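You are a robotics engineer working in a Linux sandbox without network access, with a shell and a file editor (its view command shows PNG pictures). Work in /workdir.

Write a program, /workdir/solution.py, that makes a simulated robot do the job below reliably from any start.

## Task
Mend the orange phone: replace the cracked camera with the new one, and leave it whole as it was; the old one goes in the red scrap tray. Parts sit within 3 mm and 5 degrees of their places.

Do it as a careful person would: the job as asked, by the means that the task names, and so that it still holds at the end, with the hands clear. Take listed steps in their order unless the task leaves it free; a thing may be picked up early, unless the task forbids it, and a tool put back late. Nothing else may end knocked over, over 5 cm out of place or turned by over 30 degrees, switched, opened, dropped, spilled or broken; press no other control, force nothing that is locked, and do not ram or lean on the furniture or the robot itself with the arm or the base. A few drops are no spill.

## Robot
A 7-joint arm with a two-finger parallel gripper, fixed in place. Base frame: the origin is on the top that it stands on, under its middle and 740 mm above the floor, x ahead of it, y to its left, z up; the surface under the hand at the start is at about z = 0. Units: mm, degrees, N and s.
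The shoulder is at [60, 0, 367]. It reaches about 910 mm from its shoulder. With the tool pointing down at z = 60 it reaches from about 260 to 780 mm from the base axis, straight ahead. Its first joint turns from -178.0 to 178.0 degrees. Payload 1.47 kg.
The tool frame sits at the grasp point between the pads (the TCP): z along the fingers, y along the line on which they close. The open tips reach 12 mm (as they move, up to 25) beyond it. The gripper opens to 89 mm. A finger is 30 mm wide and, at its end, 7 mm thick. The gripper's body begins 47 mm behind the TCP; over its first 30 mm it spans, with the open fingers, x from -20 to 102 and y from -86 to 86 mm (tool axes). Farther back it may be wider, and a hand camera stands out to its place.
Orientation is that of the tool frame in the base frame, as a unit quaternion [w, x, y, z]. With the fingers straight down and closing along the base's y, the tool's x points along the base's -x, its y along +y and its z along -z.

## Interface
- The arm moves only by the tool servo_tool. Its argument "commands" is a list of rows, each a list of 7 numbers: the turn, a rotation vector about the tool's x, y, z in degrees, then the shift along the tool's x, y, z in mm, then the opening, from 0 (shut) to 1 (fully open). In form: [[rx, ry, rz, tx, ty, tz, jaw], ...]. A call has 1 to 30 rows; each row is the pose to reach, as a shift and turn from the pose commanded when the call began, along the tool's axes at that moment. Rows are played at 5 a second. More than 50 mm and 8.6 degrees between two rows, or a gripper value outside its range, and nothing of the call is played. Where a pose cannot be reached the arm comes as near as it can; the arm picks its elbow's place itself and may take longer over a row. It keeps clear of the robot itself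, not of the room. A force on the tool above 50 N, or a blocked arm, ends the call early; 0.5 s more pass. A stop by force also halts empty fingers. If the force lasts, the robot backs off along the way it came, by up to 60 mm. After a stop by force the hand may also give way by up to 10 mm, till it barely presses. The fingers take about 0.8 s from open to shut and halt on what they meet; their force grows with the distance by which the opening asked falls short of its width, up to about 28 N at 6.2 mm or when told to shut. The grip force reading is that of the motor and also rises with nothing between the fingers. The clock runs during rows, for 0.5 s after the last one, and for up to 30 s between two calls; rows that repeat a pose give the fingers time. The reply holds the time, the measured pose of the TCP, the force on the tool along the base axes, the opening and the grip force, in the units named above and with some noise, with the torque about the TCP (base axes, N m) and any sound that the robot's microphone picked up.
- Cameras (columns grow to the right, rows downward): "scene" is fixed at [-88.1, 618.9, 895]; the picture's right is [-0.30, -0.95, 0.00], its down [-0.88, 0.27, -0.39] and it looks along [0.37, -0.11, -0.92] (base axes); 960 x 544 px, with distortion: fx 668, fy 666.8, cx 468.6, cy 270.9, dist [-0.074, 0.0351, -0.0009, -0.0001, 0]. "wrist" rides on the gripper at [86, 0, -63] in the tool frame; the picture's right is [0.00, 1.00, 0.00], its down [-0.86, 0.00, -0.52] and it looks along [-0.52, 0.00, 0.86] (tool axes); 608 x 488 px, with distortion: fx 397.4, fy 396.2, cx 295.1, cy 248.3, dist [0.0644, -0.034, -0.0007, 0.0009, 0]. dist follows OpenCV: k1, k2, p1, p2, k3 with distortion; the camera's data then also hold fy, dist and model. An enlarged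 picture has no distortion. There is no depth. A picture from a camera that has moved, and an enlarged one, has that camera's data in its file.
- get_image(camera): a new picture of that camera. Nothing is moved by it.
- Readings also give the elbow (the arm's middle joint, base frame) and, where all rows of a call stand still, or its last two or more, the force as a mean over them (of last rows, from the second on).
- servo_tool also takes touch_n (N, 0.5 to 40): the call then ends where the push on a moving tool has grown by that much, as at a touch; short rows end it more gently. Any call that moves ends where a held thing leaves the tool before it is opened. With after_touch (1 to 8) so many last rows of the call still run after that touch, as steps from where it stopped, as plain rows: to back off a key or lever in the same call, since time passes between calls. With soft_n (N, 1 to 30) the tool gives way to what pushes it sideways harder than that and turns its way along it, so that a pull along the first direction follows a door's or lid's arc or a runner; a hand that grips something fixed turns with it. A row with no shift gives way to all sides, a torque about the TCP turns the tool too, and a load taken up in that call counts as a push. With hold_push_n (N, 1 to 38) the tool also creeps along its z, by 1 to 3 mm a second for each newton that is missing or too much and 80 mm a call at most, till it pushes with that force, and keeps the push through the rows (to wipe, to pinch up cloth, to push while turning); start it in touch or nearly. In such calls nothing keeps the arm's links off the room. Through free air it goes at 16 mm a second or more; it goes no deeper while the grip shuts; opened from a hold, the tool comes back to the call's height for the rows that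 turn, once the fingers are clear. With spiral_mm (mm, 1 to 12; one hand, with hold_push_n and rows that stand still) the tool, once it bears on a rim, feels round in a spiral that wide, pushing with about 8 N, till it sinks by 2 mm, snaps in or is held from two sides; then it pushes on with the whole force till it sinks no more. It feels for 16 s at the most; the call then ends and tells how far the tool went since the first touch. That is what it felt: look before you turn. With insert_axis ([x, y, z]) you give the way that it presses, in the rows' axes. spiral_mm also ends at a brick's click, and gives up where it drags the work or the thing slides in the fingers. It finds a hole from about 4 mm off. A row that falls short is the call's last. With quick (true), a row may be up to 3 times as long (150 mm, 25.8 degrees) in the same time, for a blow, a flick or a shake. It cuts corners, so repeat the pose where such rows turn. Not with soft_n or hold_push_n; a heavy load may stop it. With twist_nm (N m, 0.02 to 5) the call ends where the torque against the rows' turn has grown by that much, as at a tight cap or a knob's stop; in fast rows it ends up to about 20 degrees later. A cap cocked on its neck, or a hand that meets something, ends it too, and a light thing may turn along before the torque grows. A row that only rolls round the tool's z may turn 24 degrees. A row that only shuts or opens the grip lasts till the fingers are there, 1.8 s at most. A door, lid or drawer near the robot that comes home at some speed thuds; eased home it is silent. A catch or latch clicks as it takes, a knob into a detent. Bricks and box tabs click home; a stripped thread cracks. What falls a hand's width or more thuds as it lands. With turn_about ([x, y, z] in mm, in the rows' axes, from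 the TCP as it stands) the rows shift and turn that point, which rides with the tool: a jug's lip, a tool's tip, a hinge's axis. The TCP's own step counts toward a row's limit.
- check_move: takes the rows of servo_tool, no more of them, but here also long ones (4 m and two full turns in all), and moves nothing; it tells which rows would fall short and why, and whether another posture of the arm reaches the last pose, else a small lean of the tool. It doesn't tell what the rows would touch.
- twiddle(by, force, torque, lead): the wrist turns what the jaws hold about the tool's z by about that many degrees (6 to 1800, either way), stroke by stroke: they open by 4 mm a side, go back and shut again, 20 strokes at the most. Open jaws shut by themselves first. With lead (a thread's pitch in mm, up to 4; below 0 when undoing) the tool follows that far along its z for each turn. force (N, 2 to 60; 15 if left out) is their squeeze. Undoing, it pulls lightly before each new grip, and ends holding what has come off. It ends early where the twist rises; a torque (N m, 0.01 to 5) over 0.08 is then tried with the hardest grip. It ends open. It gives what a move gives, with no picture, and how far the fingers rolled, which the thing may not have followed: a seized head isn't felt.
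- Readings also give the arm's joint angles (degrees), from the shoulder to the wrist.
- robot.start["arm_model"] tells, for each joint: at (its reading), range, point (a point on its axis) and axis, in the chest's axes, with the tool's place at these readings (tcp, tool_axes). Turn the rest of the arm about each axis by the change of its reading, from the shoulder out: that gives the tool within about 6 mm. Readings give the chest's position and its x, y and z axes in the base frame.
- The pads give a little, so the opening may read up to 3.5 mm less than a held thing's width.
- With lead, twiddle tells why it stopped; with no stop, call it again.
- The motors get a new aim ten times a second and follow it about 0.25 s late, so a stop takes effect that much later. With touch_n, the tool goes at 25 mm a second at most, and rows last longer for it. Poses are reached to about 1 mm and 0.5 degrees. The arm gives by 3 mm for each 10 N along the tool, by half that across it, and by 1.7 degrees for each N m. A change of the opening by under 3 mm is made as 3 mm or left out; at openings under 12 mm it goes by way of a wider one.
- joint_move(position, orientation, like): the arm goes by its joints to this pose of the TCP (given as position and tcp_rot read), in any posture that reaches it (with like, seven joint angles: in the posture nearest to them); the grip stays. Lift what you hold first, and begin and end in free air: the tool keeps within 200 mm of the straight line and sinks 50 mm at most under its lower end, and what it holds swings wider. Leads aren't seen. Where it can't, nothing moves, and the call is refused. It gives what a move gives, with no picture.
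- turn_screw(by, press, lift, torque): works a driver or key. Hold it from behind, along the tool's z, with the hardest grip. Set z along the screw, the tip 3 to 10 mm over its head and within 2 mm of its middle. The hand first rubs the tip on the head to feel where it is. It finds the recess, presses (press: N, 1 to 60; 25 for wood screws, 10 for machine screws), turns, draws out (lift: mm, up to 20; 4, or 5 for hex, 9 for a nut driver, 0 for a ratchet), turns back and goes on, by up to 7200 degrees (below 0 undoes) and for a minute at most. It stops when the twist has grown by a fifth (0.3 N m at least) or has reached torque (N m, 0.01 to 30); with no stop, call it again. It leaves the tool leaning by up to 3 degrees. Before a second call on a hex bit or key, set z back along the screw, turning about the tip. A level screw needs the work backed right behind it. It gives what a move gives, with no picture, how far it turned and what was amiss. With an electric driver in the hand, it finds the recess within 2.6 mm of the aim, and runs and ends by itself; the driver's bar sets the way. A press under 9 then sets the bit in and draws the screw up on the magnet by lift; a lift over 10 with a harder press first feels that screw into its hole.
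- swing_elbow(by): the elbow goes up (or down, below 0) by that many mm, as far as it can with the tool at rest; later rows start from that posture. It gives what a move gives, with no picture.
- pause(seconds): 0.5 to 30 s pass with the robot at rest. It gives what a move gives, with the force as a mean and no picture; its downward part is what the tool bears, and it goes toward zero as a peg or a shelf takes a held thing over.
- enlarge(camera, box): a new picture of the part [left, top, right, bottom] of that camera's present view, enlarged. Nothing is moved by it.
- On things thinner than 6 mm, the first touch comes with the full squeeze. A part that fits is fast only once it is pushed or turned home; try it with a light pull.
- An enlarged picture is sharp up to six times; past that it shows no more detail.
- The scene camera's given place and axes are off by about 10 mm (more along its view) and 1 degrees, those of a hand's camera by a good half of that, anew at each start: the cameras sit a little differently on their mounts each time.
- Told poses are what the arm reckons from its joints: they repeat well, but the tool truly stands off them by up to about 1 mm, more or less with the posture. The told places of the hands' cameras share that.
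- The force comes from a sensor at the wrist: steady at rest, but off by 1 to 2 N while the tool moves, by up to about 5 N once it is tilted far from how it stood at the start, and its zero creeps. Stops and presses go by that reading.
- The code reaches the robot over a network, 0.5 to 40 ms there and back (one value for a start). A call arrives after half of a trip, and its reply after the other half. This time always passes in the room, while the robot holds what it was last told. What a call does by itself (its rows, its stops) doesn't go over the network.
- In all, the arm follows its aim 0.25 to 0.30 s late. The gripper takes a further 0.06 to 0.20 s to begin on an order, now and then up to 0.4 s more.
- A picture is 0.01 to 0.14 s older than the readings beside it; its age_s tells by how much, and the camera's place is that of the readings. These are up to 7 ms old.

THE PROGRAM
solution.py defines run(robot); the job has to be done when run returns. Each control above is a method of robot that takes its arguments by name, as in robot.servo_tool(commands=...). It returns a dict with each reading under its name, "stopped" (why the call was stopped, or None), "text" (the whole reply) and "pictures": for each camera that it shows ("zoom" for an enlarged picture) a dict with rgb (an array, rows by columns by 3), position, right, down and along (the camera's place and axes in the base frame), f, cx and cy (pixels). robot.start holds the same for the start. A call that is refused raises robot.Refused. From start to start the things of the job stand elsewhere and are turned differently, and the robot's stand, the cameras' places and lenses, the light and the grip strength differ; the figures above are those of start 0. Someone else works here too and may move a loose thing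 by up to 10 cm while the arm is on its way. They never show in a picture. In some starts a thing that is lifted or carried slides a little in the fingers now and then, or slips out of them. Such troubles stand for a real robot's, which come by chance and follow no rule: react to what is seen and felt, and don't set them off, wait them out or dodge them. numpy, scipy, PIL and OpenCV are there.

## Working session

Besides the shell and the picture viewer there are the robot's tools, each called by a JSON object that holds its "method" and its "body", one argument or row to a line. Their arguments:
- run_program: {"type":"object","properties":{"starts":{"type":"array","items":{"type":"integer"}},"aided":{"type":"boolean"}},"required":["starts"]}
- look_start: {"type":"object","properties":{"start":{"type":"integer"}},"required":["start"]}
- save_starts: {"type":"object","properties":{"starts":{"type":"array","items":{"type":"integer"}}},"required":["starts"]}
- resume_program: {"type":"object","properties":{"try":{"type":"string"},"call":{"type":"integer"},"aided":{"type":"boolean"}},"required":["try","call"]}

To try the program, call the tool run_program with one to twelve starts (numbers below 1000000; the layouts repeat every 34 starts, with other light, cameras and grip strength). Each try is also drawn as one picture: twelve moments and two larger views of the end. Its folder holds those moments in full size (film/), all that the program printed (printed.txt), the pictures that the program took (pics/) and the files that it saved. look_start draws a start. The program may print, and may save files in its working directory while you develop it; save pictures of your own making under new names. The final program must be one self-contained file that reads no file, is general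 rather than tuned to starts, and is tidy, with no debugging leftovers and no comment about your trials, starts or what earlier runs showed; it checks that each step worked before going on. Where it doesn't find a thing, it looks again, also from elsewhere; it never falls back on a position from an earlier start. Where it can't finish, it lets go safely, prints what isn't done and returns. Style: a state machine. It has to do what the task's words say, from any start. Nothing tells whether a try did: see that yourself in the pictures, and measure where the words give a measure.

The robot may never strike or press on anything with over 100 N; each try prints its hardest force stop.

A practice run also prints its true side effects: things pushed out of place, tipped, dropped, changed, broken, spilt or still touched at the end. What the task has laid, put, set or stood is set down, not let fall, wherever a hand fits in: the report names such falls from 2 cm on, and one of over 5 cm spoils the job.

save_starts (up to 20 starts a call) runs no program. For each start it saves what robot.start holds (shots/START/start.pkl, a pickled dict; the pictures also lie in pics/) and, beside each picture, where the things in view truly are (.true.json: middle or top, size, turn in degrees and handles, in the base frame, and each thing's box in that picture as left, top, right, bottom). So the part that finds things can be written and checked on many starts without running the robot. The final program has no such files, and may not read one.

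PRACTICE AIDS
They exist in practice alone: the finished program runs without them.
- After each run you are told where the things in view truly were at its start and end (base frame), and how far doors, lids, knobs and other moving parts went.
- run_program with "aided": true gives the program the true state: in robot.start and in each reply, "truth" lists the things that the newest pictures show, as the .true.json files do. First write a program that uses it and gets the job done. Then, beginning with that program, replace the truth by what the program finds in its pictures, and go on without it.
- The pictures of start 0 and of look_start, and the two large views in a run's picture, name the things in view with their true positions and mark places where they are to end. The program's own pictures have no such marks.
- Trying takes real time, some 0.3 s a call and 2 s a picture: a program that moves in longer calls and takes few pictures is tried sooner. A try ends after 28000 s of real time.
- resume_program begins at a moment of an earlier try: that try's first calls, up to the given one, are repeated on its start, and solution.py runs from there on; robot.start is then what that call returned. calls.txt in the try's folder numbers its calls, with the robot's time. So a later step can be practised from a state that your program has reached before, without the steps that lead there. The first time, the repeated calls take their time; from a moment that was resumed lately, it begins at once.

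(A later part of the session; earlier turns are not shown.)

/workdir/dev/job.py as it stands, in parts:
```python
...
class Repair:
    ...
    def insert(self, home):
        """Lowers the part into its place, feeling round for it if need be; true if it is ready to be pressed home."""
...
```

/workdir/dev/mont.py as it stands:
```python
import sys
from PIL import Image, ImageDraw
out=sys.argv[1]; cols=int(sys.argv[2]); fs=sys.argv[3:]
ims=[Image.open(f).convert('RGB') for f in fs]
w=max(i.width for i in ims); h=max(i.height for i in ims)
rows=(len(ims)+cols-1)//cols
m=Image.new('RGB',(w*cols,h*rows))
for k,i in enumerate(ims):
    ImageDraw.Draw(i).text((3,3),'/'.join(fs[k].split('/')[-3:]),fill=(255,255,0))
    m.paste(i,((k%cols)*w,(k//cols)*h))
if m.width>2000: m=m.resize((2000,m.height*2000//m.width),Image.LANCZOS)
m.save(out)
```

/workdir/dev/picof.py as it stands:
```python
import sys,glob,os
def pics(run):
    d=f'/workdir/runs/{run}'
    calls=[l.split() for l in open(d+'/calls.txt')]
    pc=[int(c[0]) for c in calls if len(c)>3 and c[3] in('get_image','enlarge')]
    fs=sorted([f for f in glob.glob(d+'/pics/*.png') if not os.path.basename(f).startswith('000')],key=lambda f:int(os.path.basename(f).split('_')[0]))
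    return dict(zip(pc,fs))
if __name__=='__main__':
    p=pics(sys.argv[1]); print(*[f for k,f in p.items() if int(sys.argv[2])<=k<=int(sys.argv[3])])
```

View /tmp/za.png

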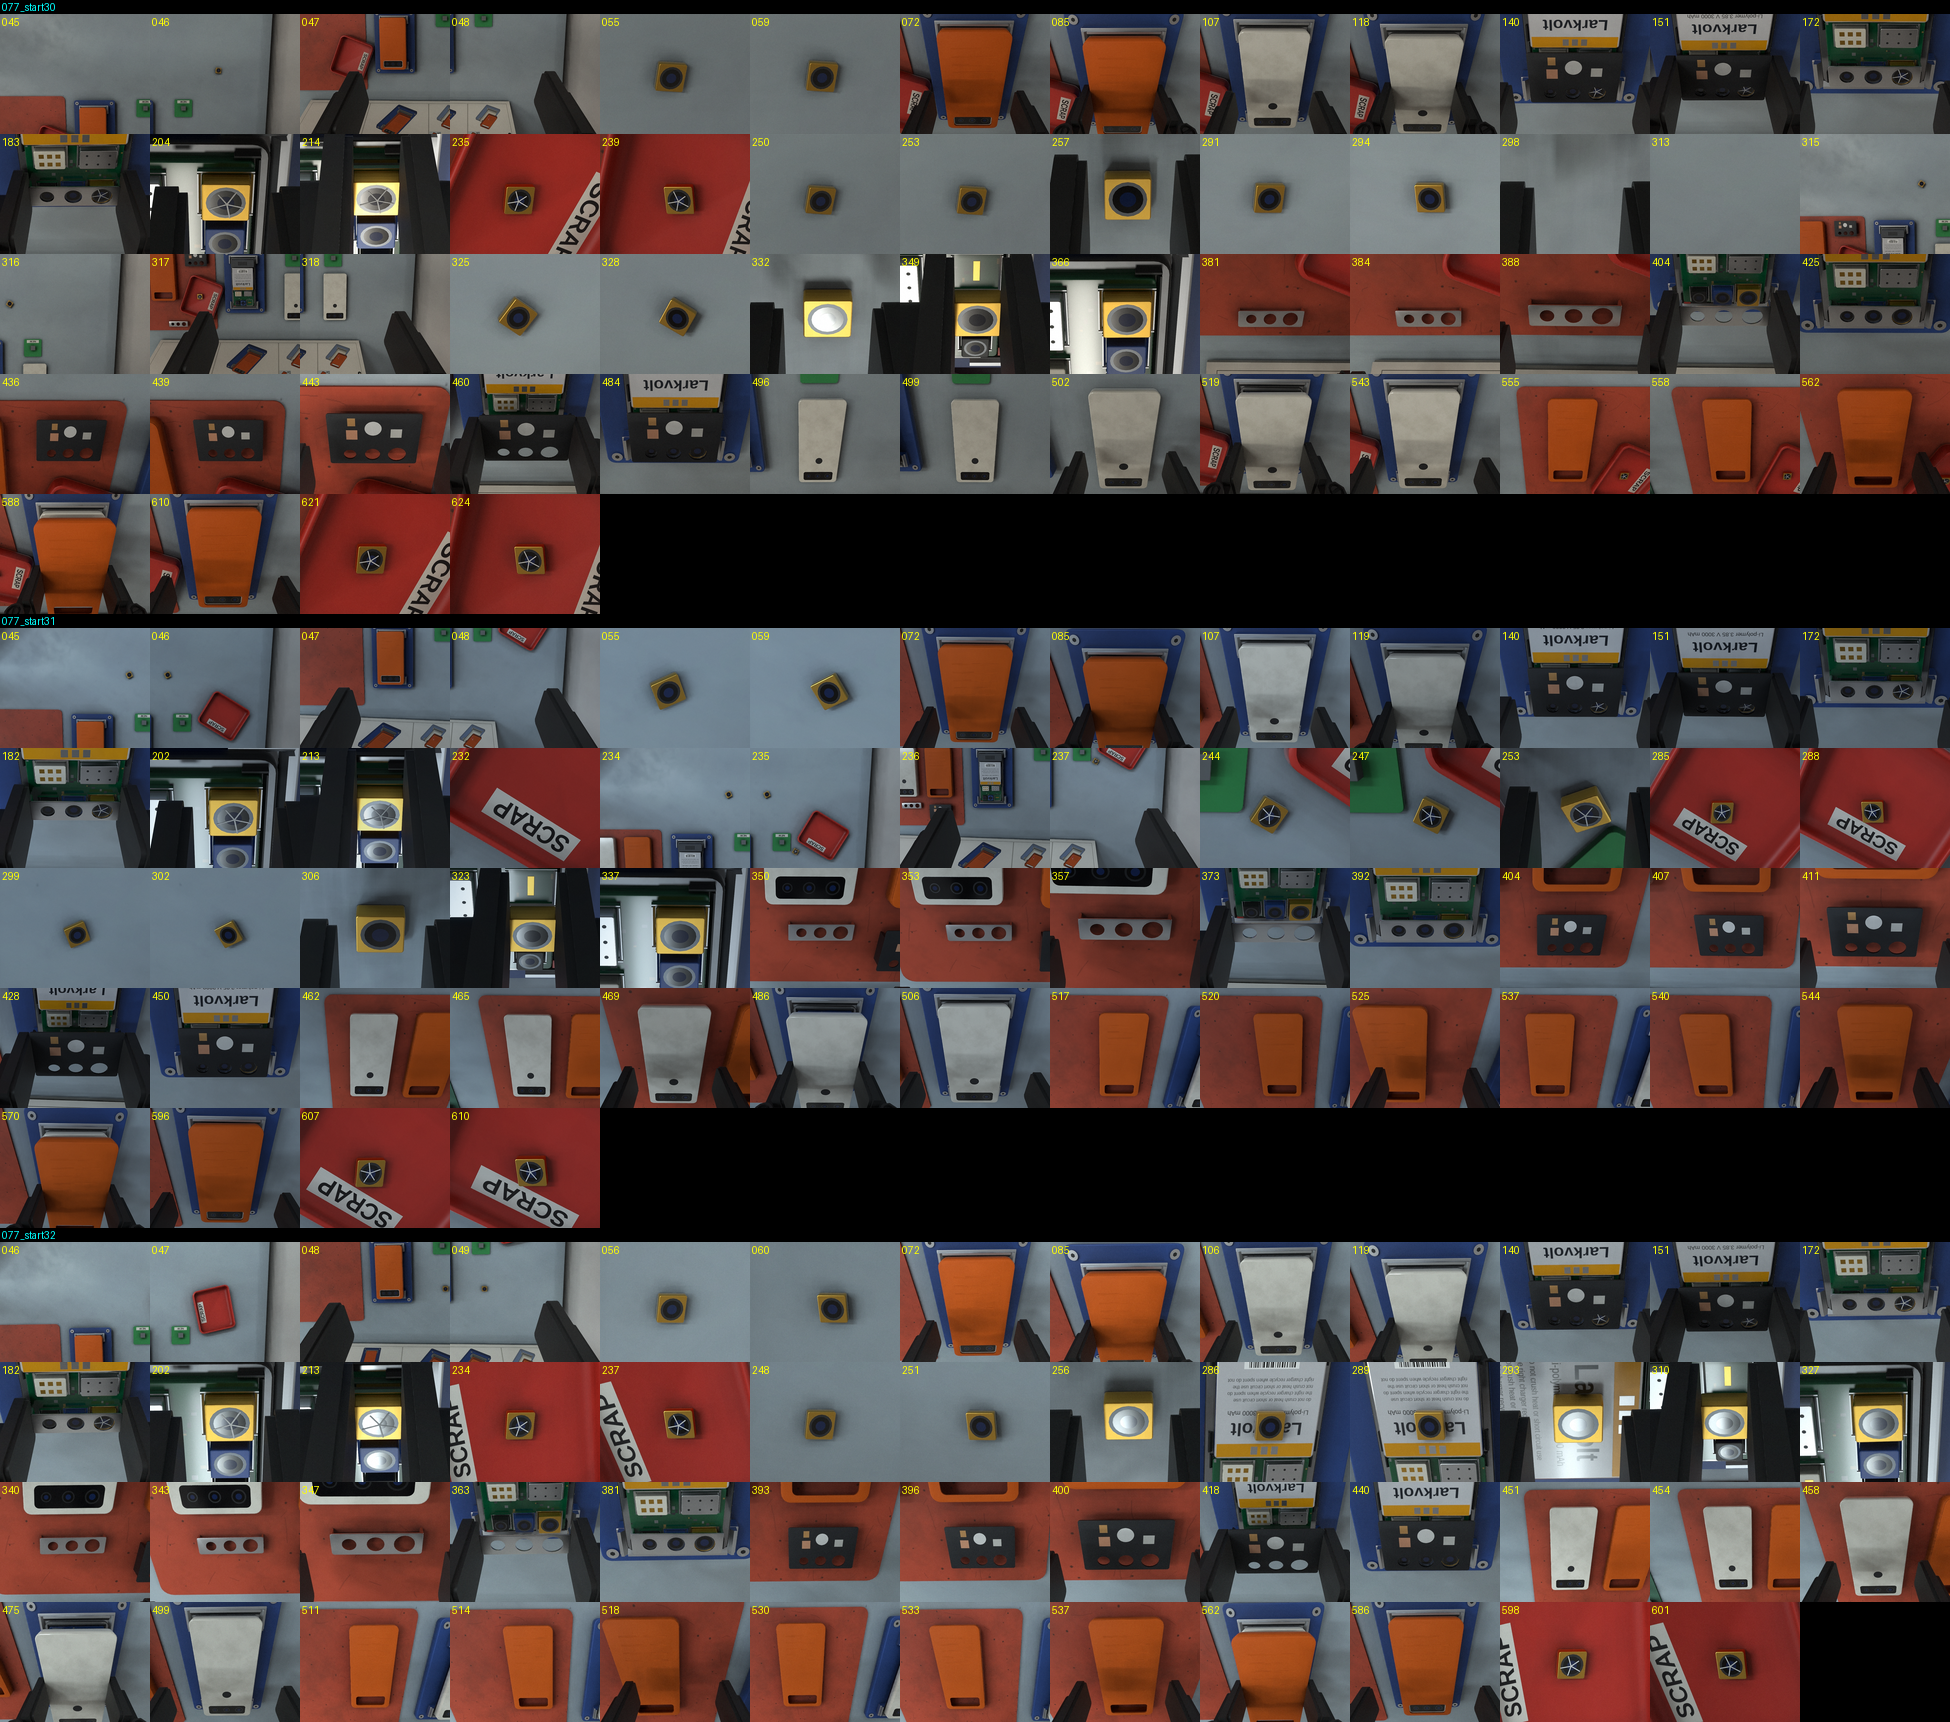

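View /tmp/zb.png

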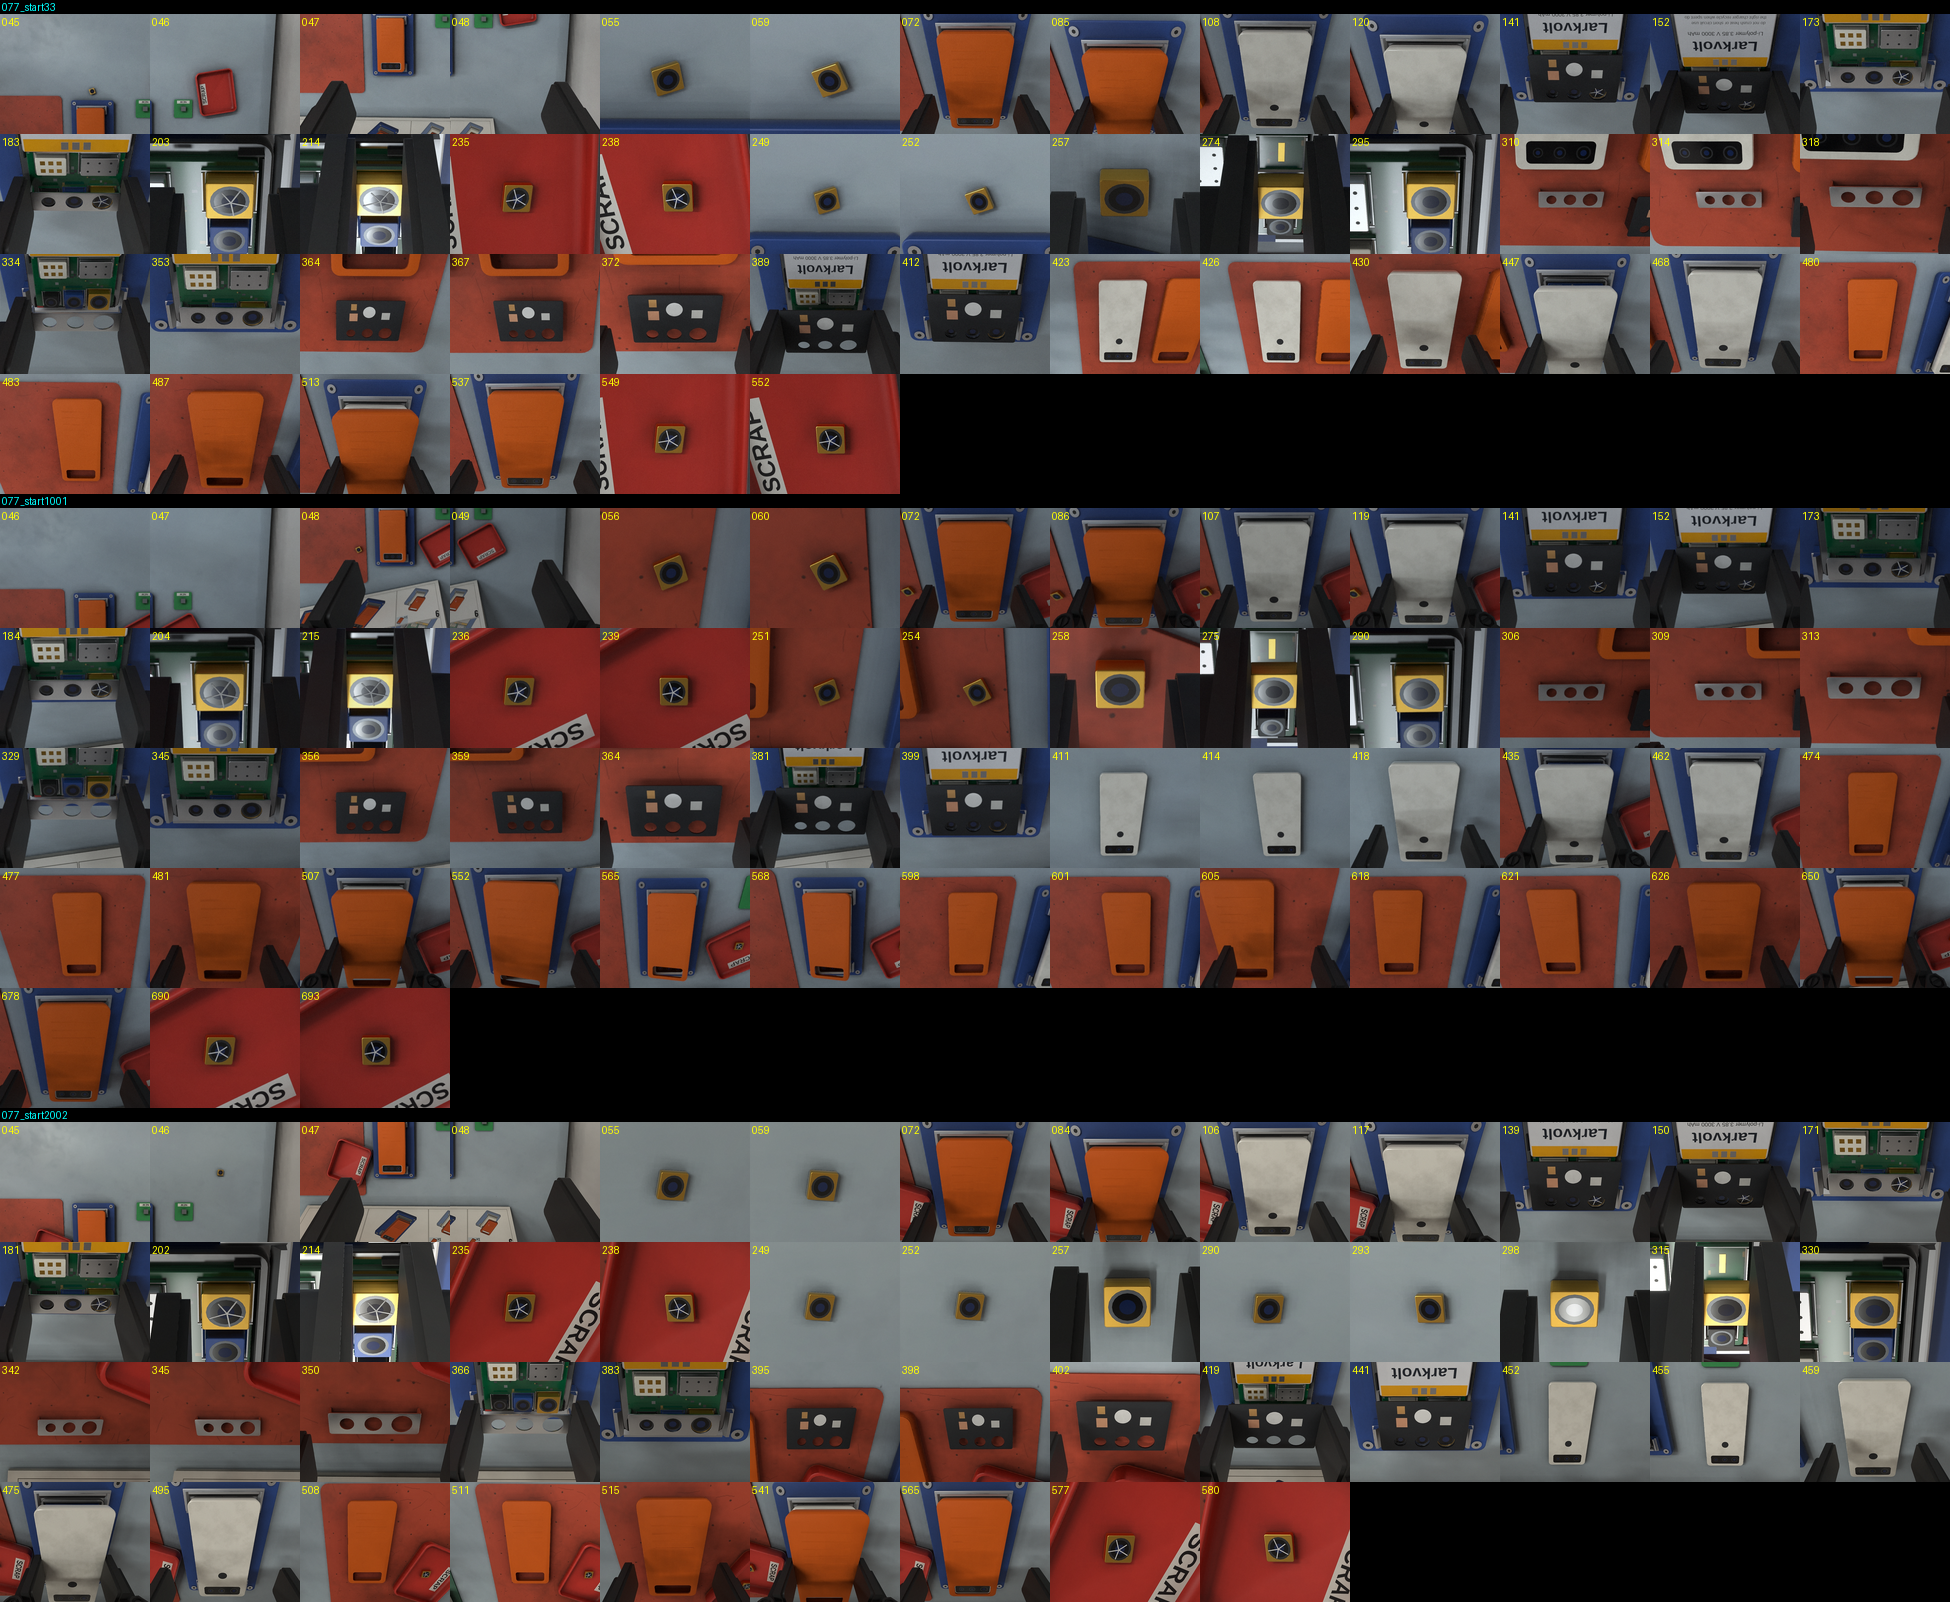

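View /tmp/zc.png

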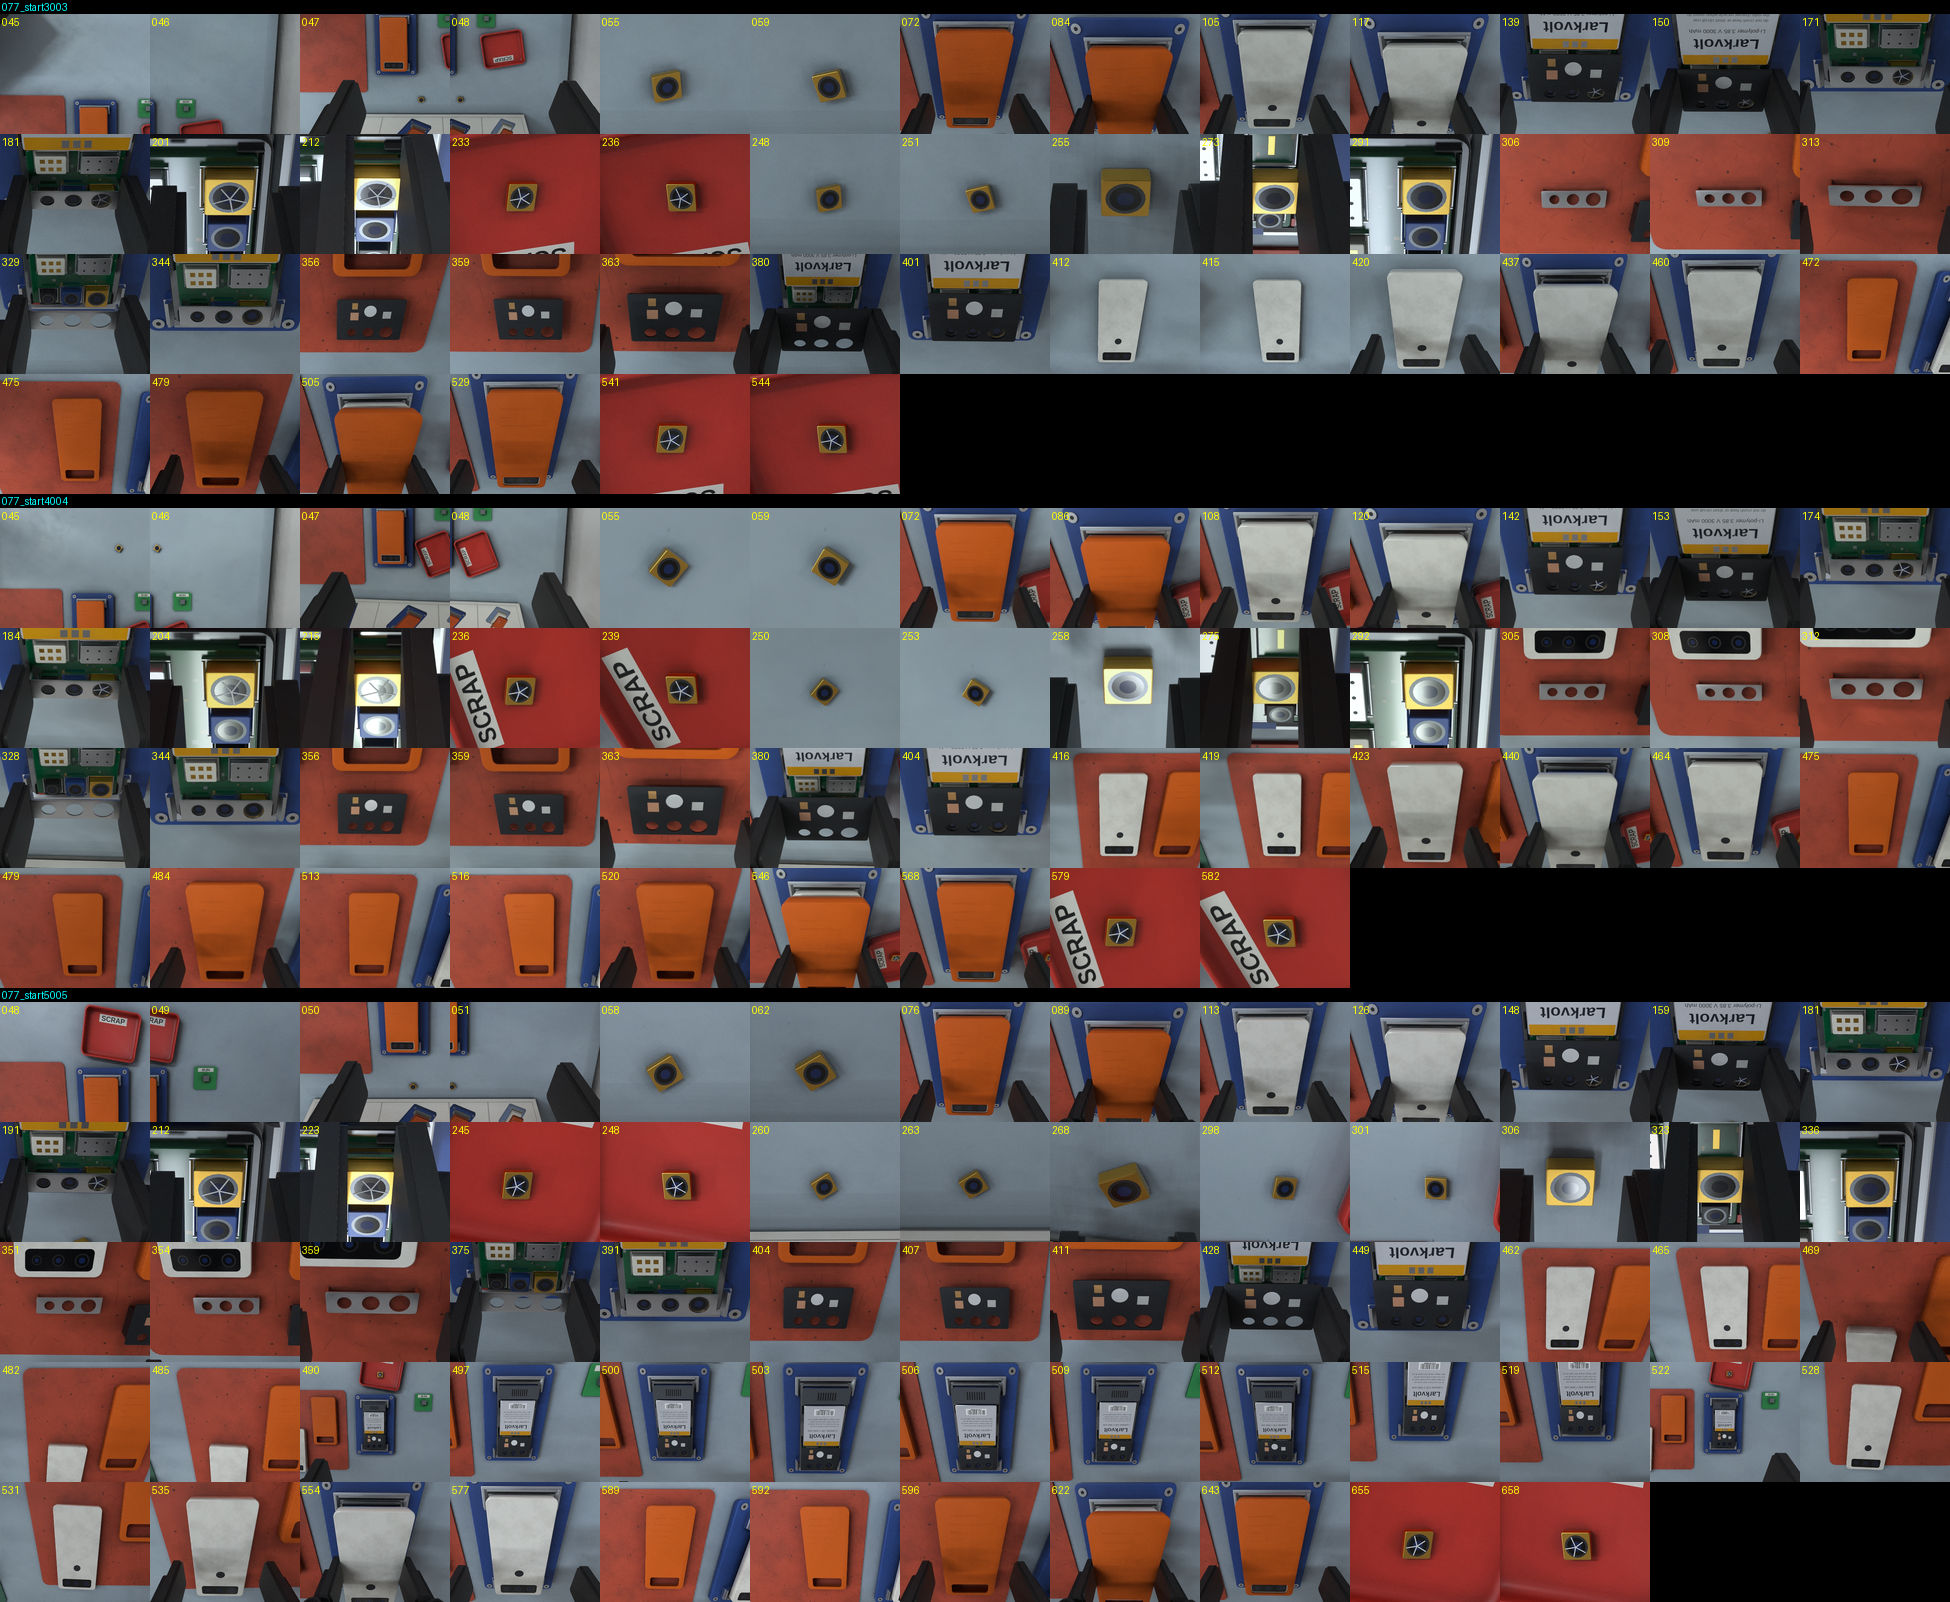

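View /tmp/zd.png

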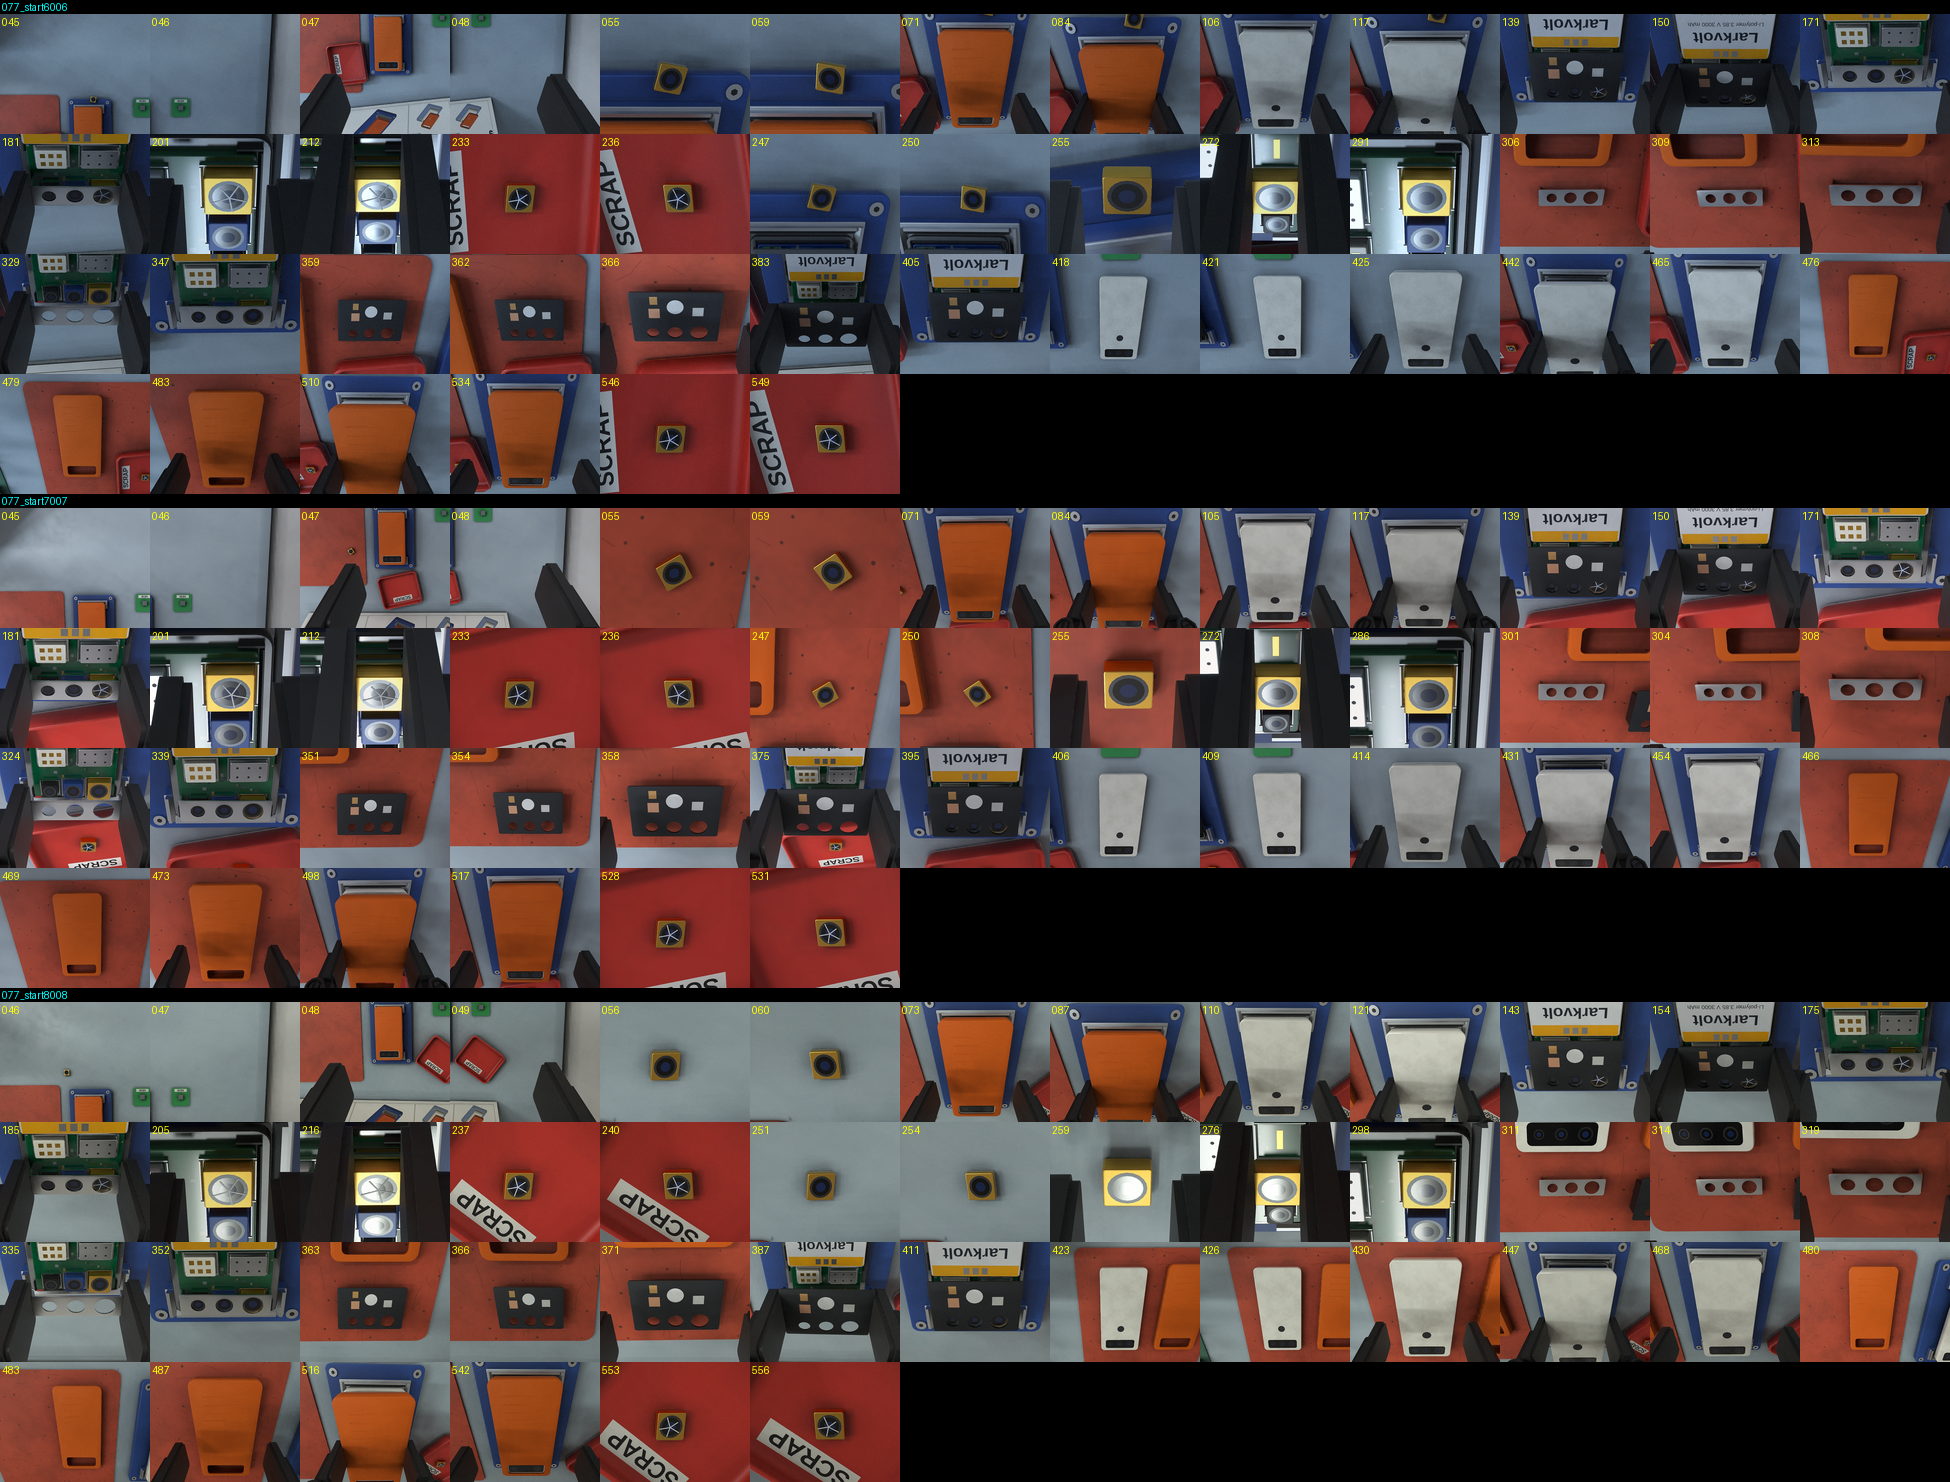

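```bash
cd /workdir && python3 - <<'E'
from PIL import Image, ImageDraw
K={30:404,31:373,32:363,33:334,1001:329,2002:366,3003:329,4004:328,5005:375,6006:329,7007:324,8008:335}
m=Image.new('RGB',(4*480,3*300))
for k,(s,n) in enumerate(K.items()):
    im=Image.open(f'runs/077_start{s}/pics/{n}_zoom.png').convert('RGB'); w,h=im.size
    im=im.crop((int(w*.15),int(h*.08),int(w*.85),int(h*.63))).resize((480,300),Image.LANCZOS).point(lambda v:int(255*(v/255)**0.7))
    ImageDraw.Draw(im).text((3,3),str(s),fill=(255,255,0)); m.paste(im,((k%4)*480,(k//4)*300))
m.save('/tmp/za.png')
E
ls runs/077_start1001/pics/*.png | awk -F/ '{print $NF}' | awk -F_ '$1>=480 && $1<=600' | tr '\n' ' '; python3 dev/mont.py /tmp/m1.png 3 runs/077_start1001/pics/{462,507,552,565,650,678}_zoom.png; python3 - <<'E'
import sys; sys.path.insert(0,'/workdir/dev')
from picof import pics
P=pics('077_start1001'); a=[k for k,f in P.items() if '507_' in f][0]; b=[k for k,f in P.items() if '552_' in f][0]
L=[l.split() for l in open('/workdir/runs/077_start1001/calls.txt')]
print(); print(' '.join(f"{c[0]}:{float(c[1])-float(p[1]):.1f}{'' if c[3]=='servo_tool' else c[3][:3]}" for p,c in zip(L[a-2:b],L[a-1:b])))
E
```

```text
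481_zoom.png 491_wrist.png 492_wrist.png 495_wrist.png 496_wrist.png 499_wrist.png 501_wrist.png 503_wrist.png 507_zoom.png 552_zoom.png 556_wrist.png 558_wrist.png 561_wrist.png 565_zoom.png 568_zoom.png 589_wrist.png 592_wrist.png 595_wrist.png 598_zoom.png 
459:0.0enl 460:0.9 461:1.0 462:1.1 463:1.1 464:1.0 465:17.5 466:1.2 467:1.3 468:1.4 469:1.3 470:1.5 471:1.6 472:1.5 473:1.5 474:1.6 475:1.5 476:1.5 477:1.6 478:1.5 479:1.1 480:1.5 481:1.9 482:1.8 483:1.3 484:1.3 485:1.8 486:1.5 487:1.6 488:2.0 489:1.6 490:1.5 491:1.5 492:1.6 493:1.5 494:1.5 495:1.2 496:1.3 497:1.4 498:1.3 499:1.7 500:1.3 501:0.7 502:0.0enl
```

View /tmp/za.png

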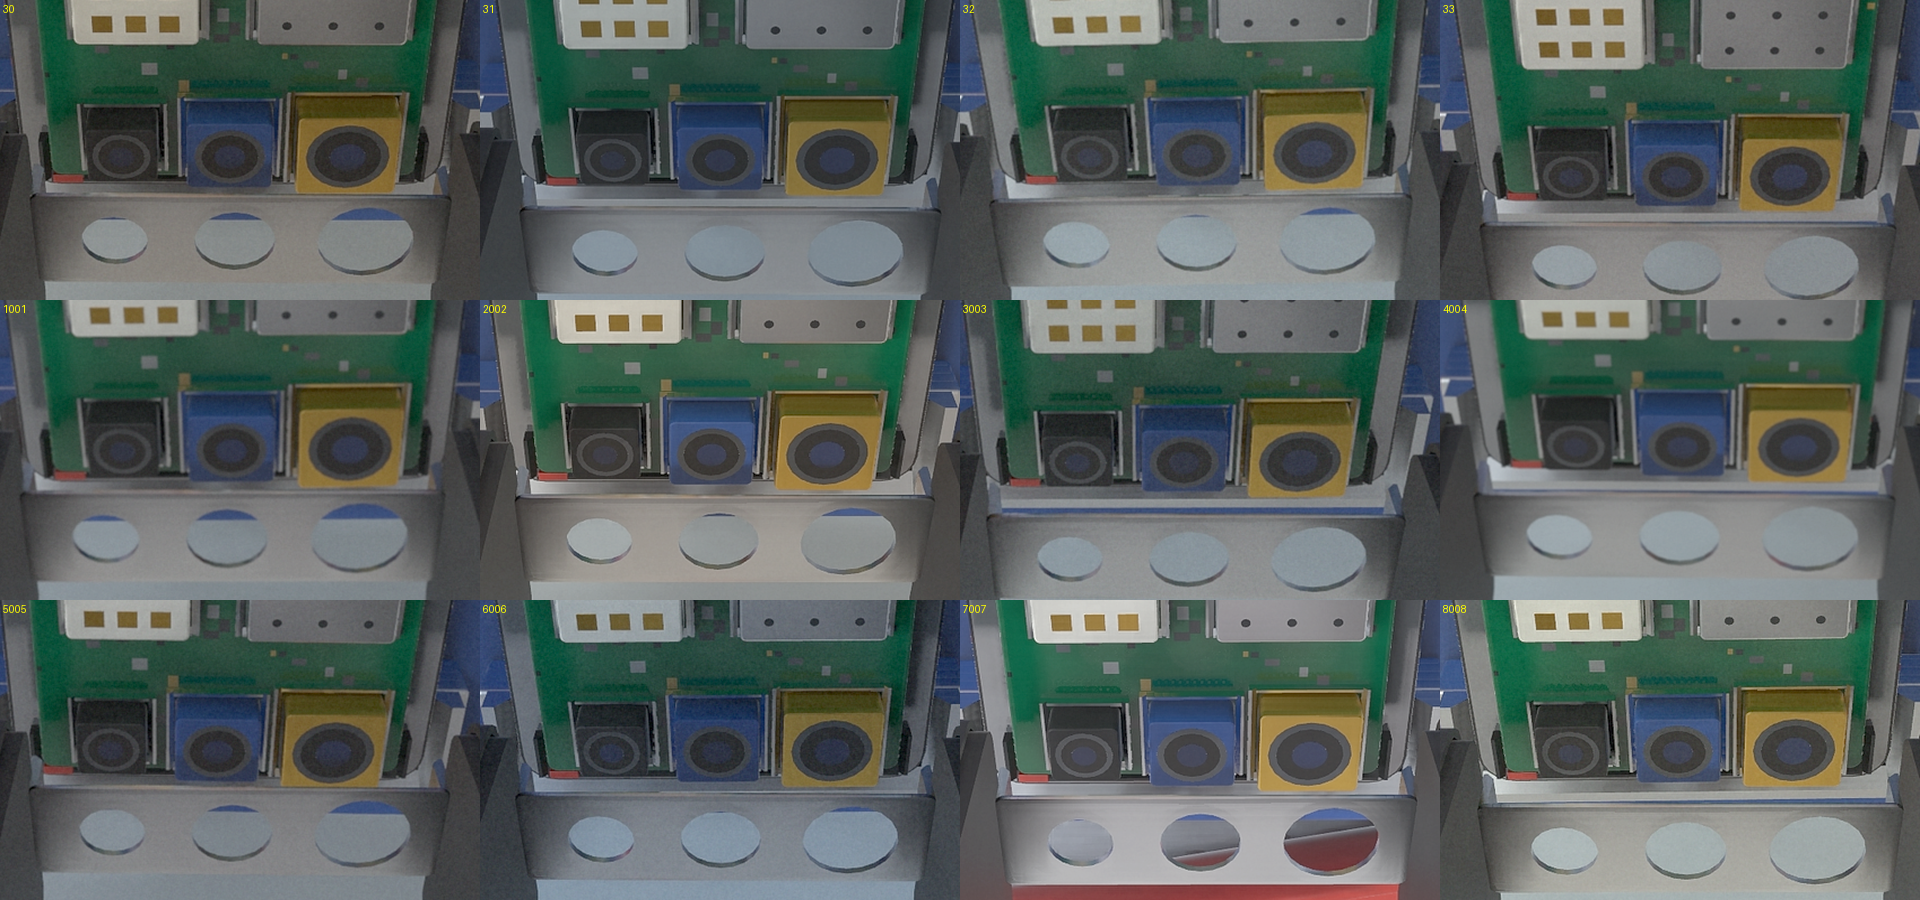

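View /tmp/m1.png

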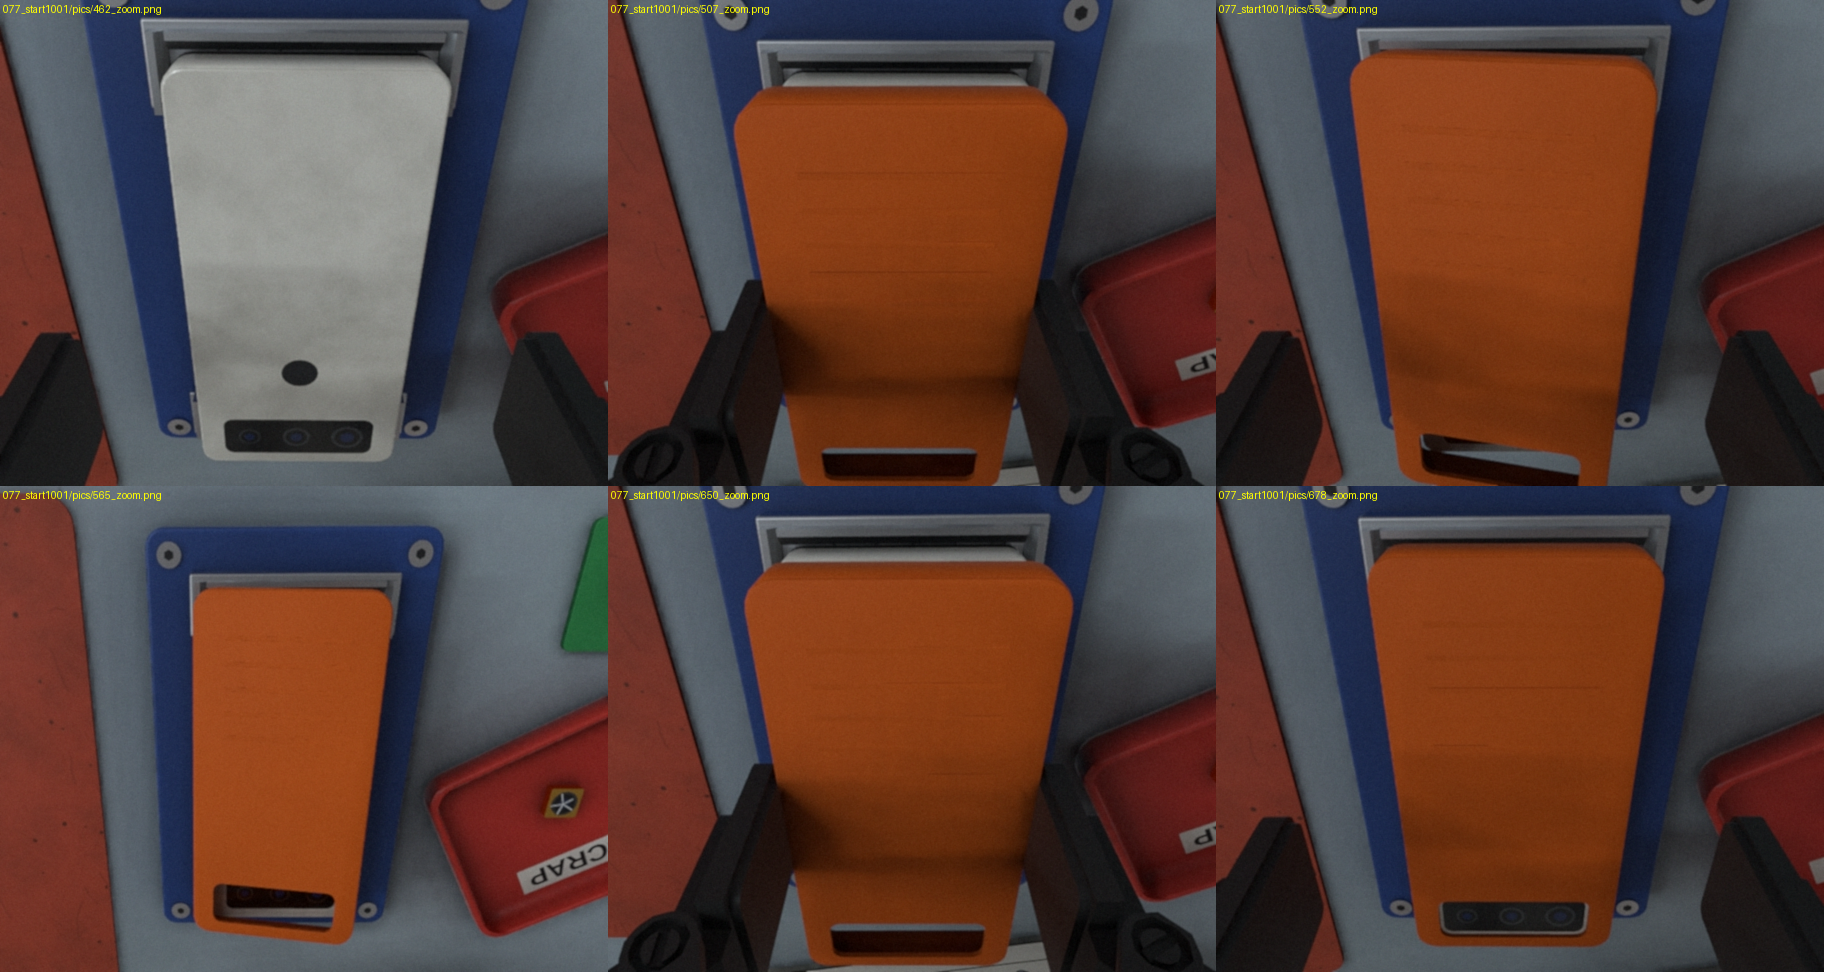

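```bash
cd /workdir && cat > dev/ends.py <<'E'
import sys
from PIL import Image, ImageDraw
ds=sys.argv[2:]
m=Image.new('RGB',(4*490,((len(ds)+3)//4)*400))
for k,d in enumerate(ds):
    im=Image.open(f'/workdir/runs/{d}/film.png').convert('RGB').crop((715,600,1205,1000))
    ImageDraw.Draw(im).text((5,3),d,fill=(255,255,0)); m.paste(im,((k%4)*490,(k//4)*400))
m.save(sys.argv[1])
E
python3 dev/ends.py /tmp/ends.png $(ls runs | grep ^077_); python3 -c "
print([(s,s%34) for s in (10200,20401,30602,40804,51006,61208,71409,81610,91812,102014,112216,122419)])"
```

```text
[(10200, 0), (20401, 1), (30602, 2), (40804, 4), (51006, 6), (61208, 8), (71409, 9), (81610, 10), (91812, 12), (102014, 14), (112216, 16), (122419, 19)]
```

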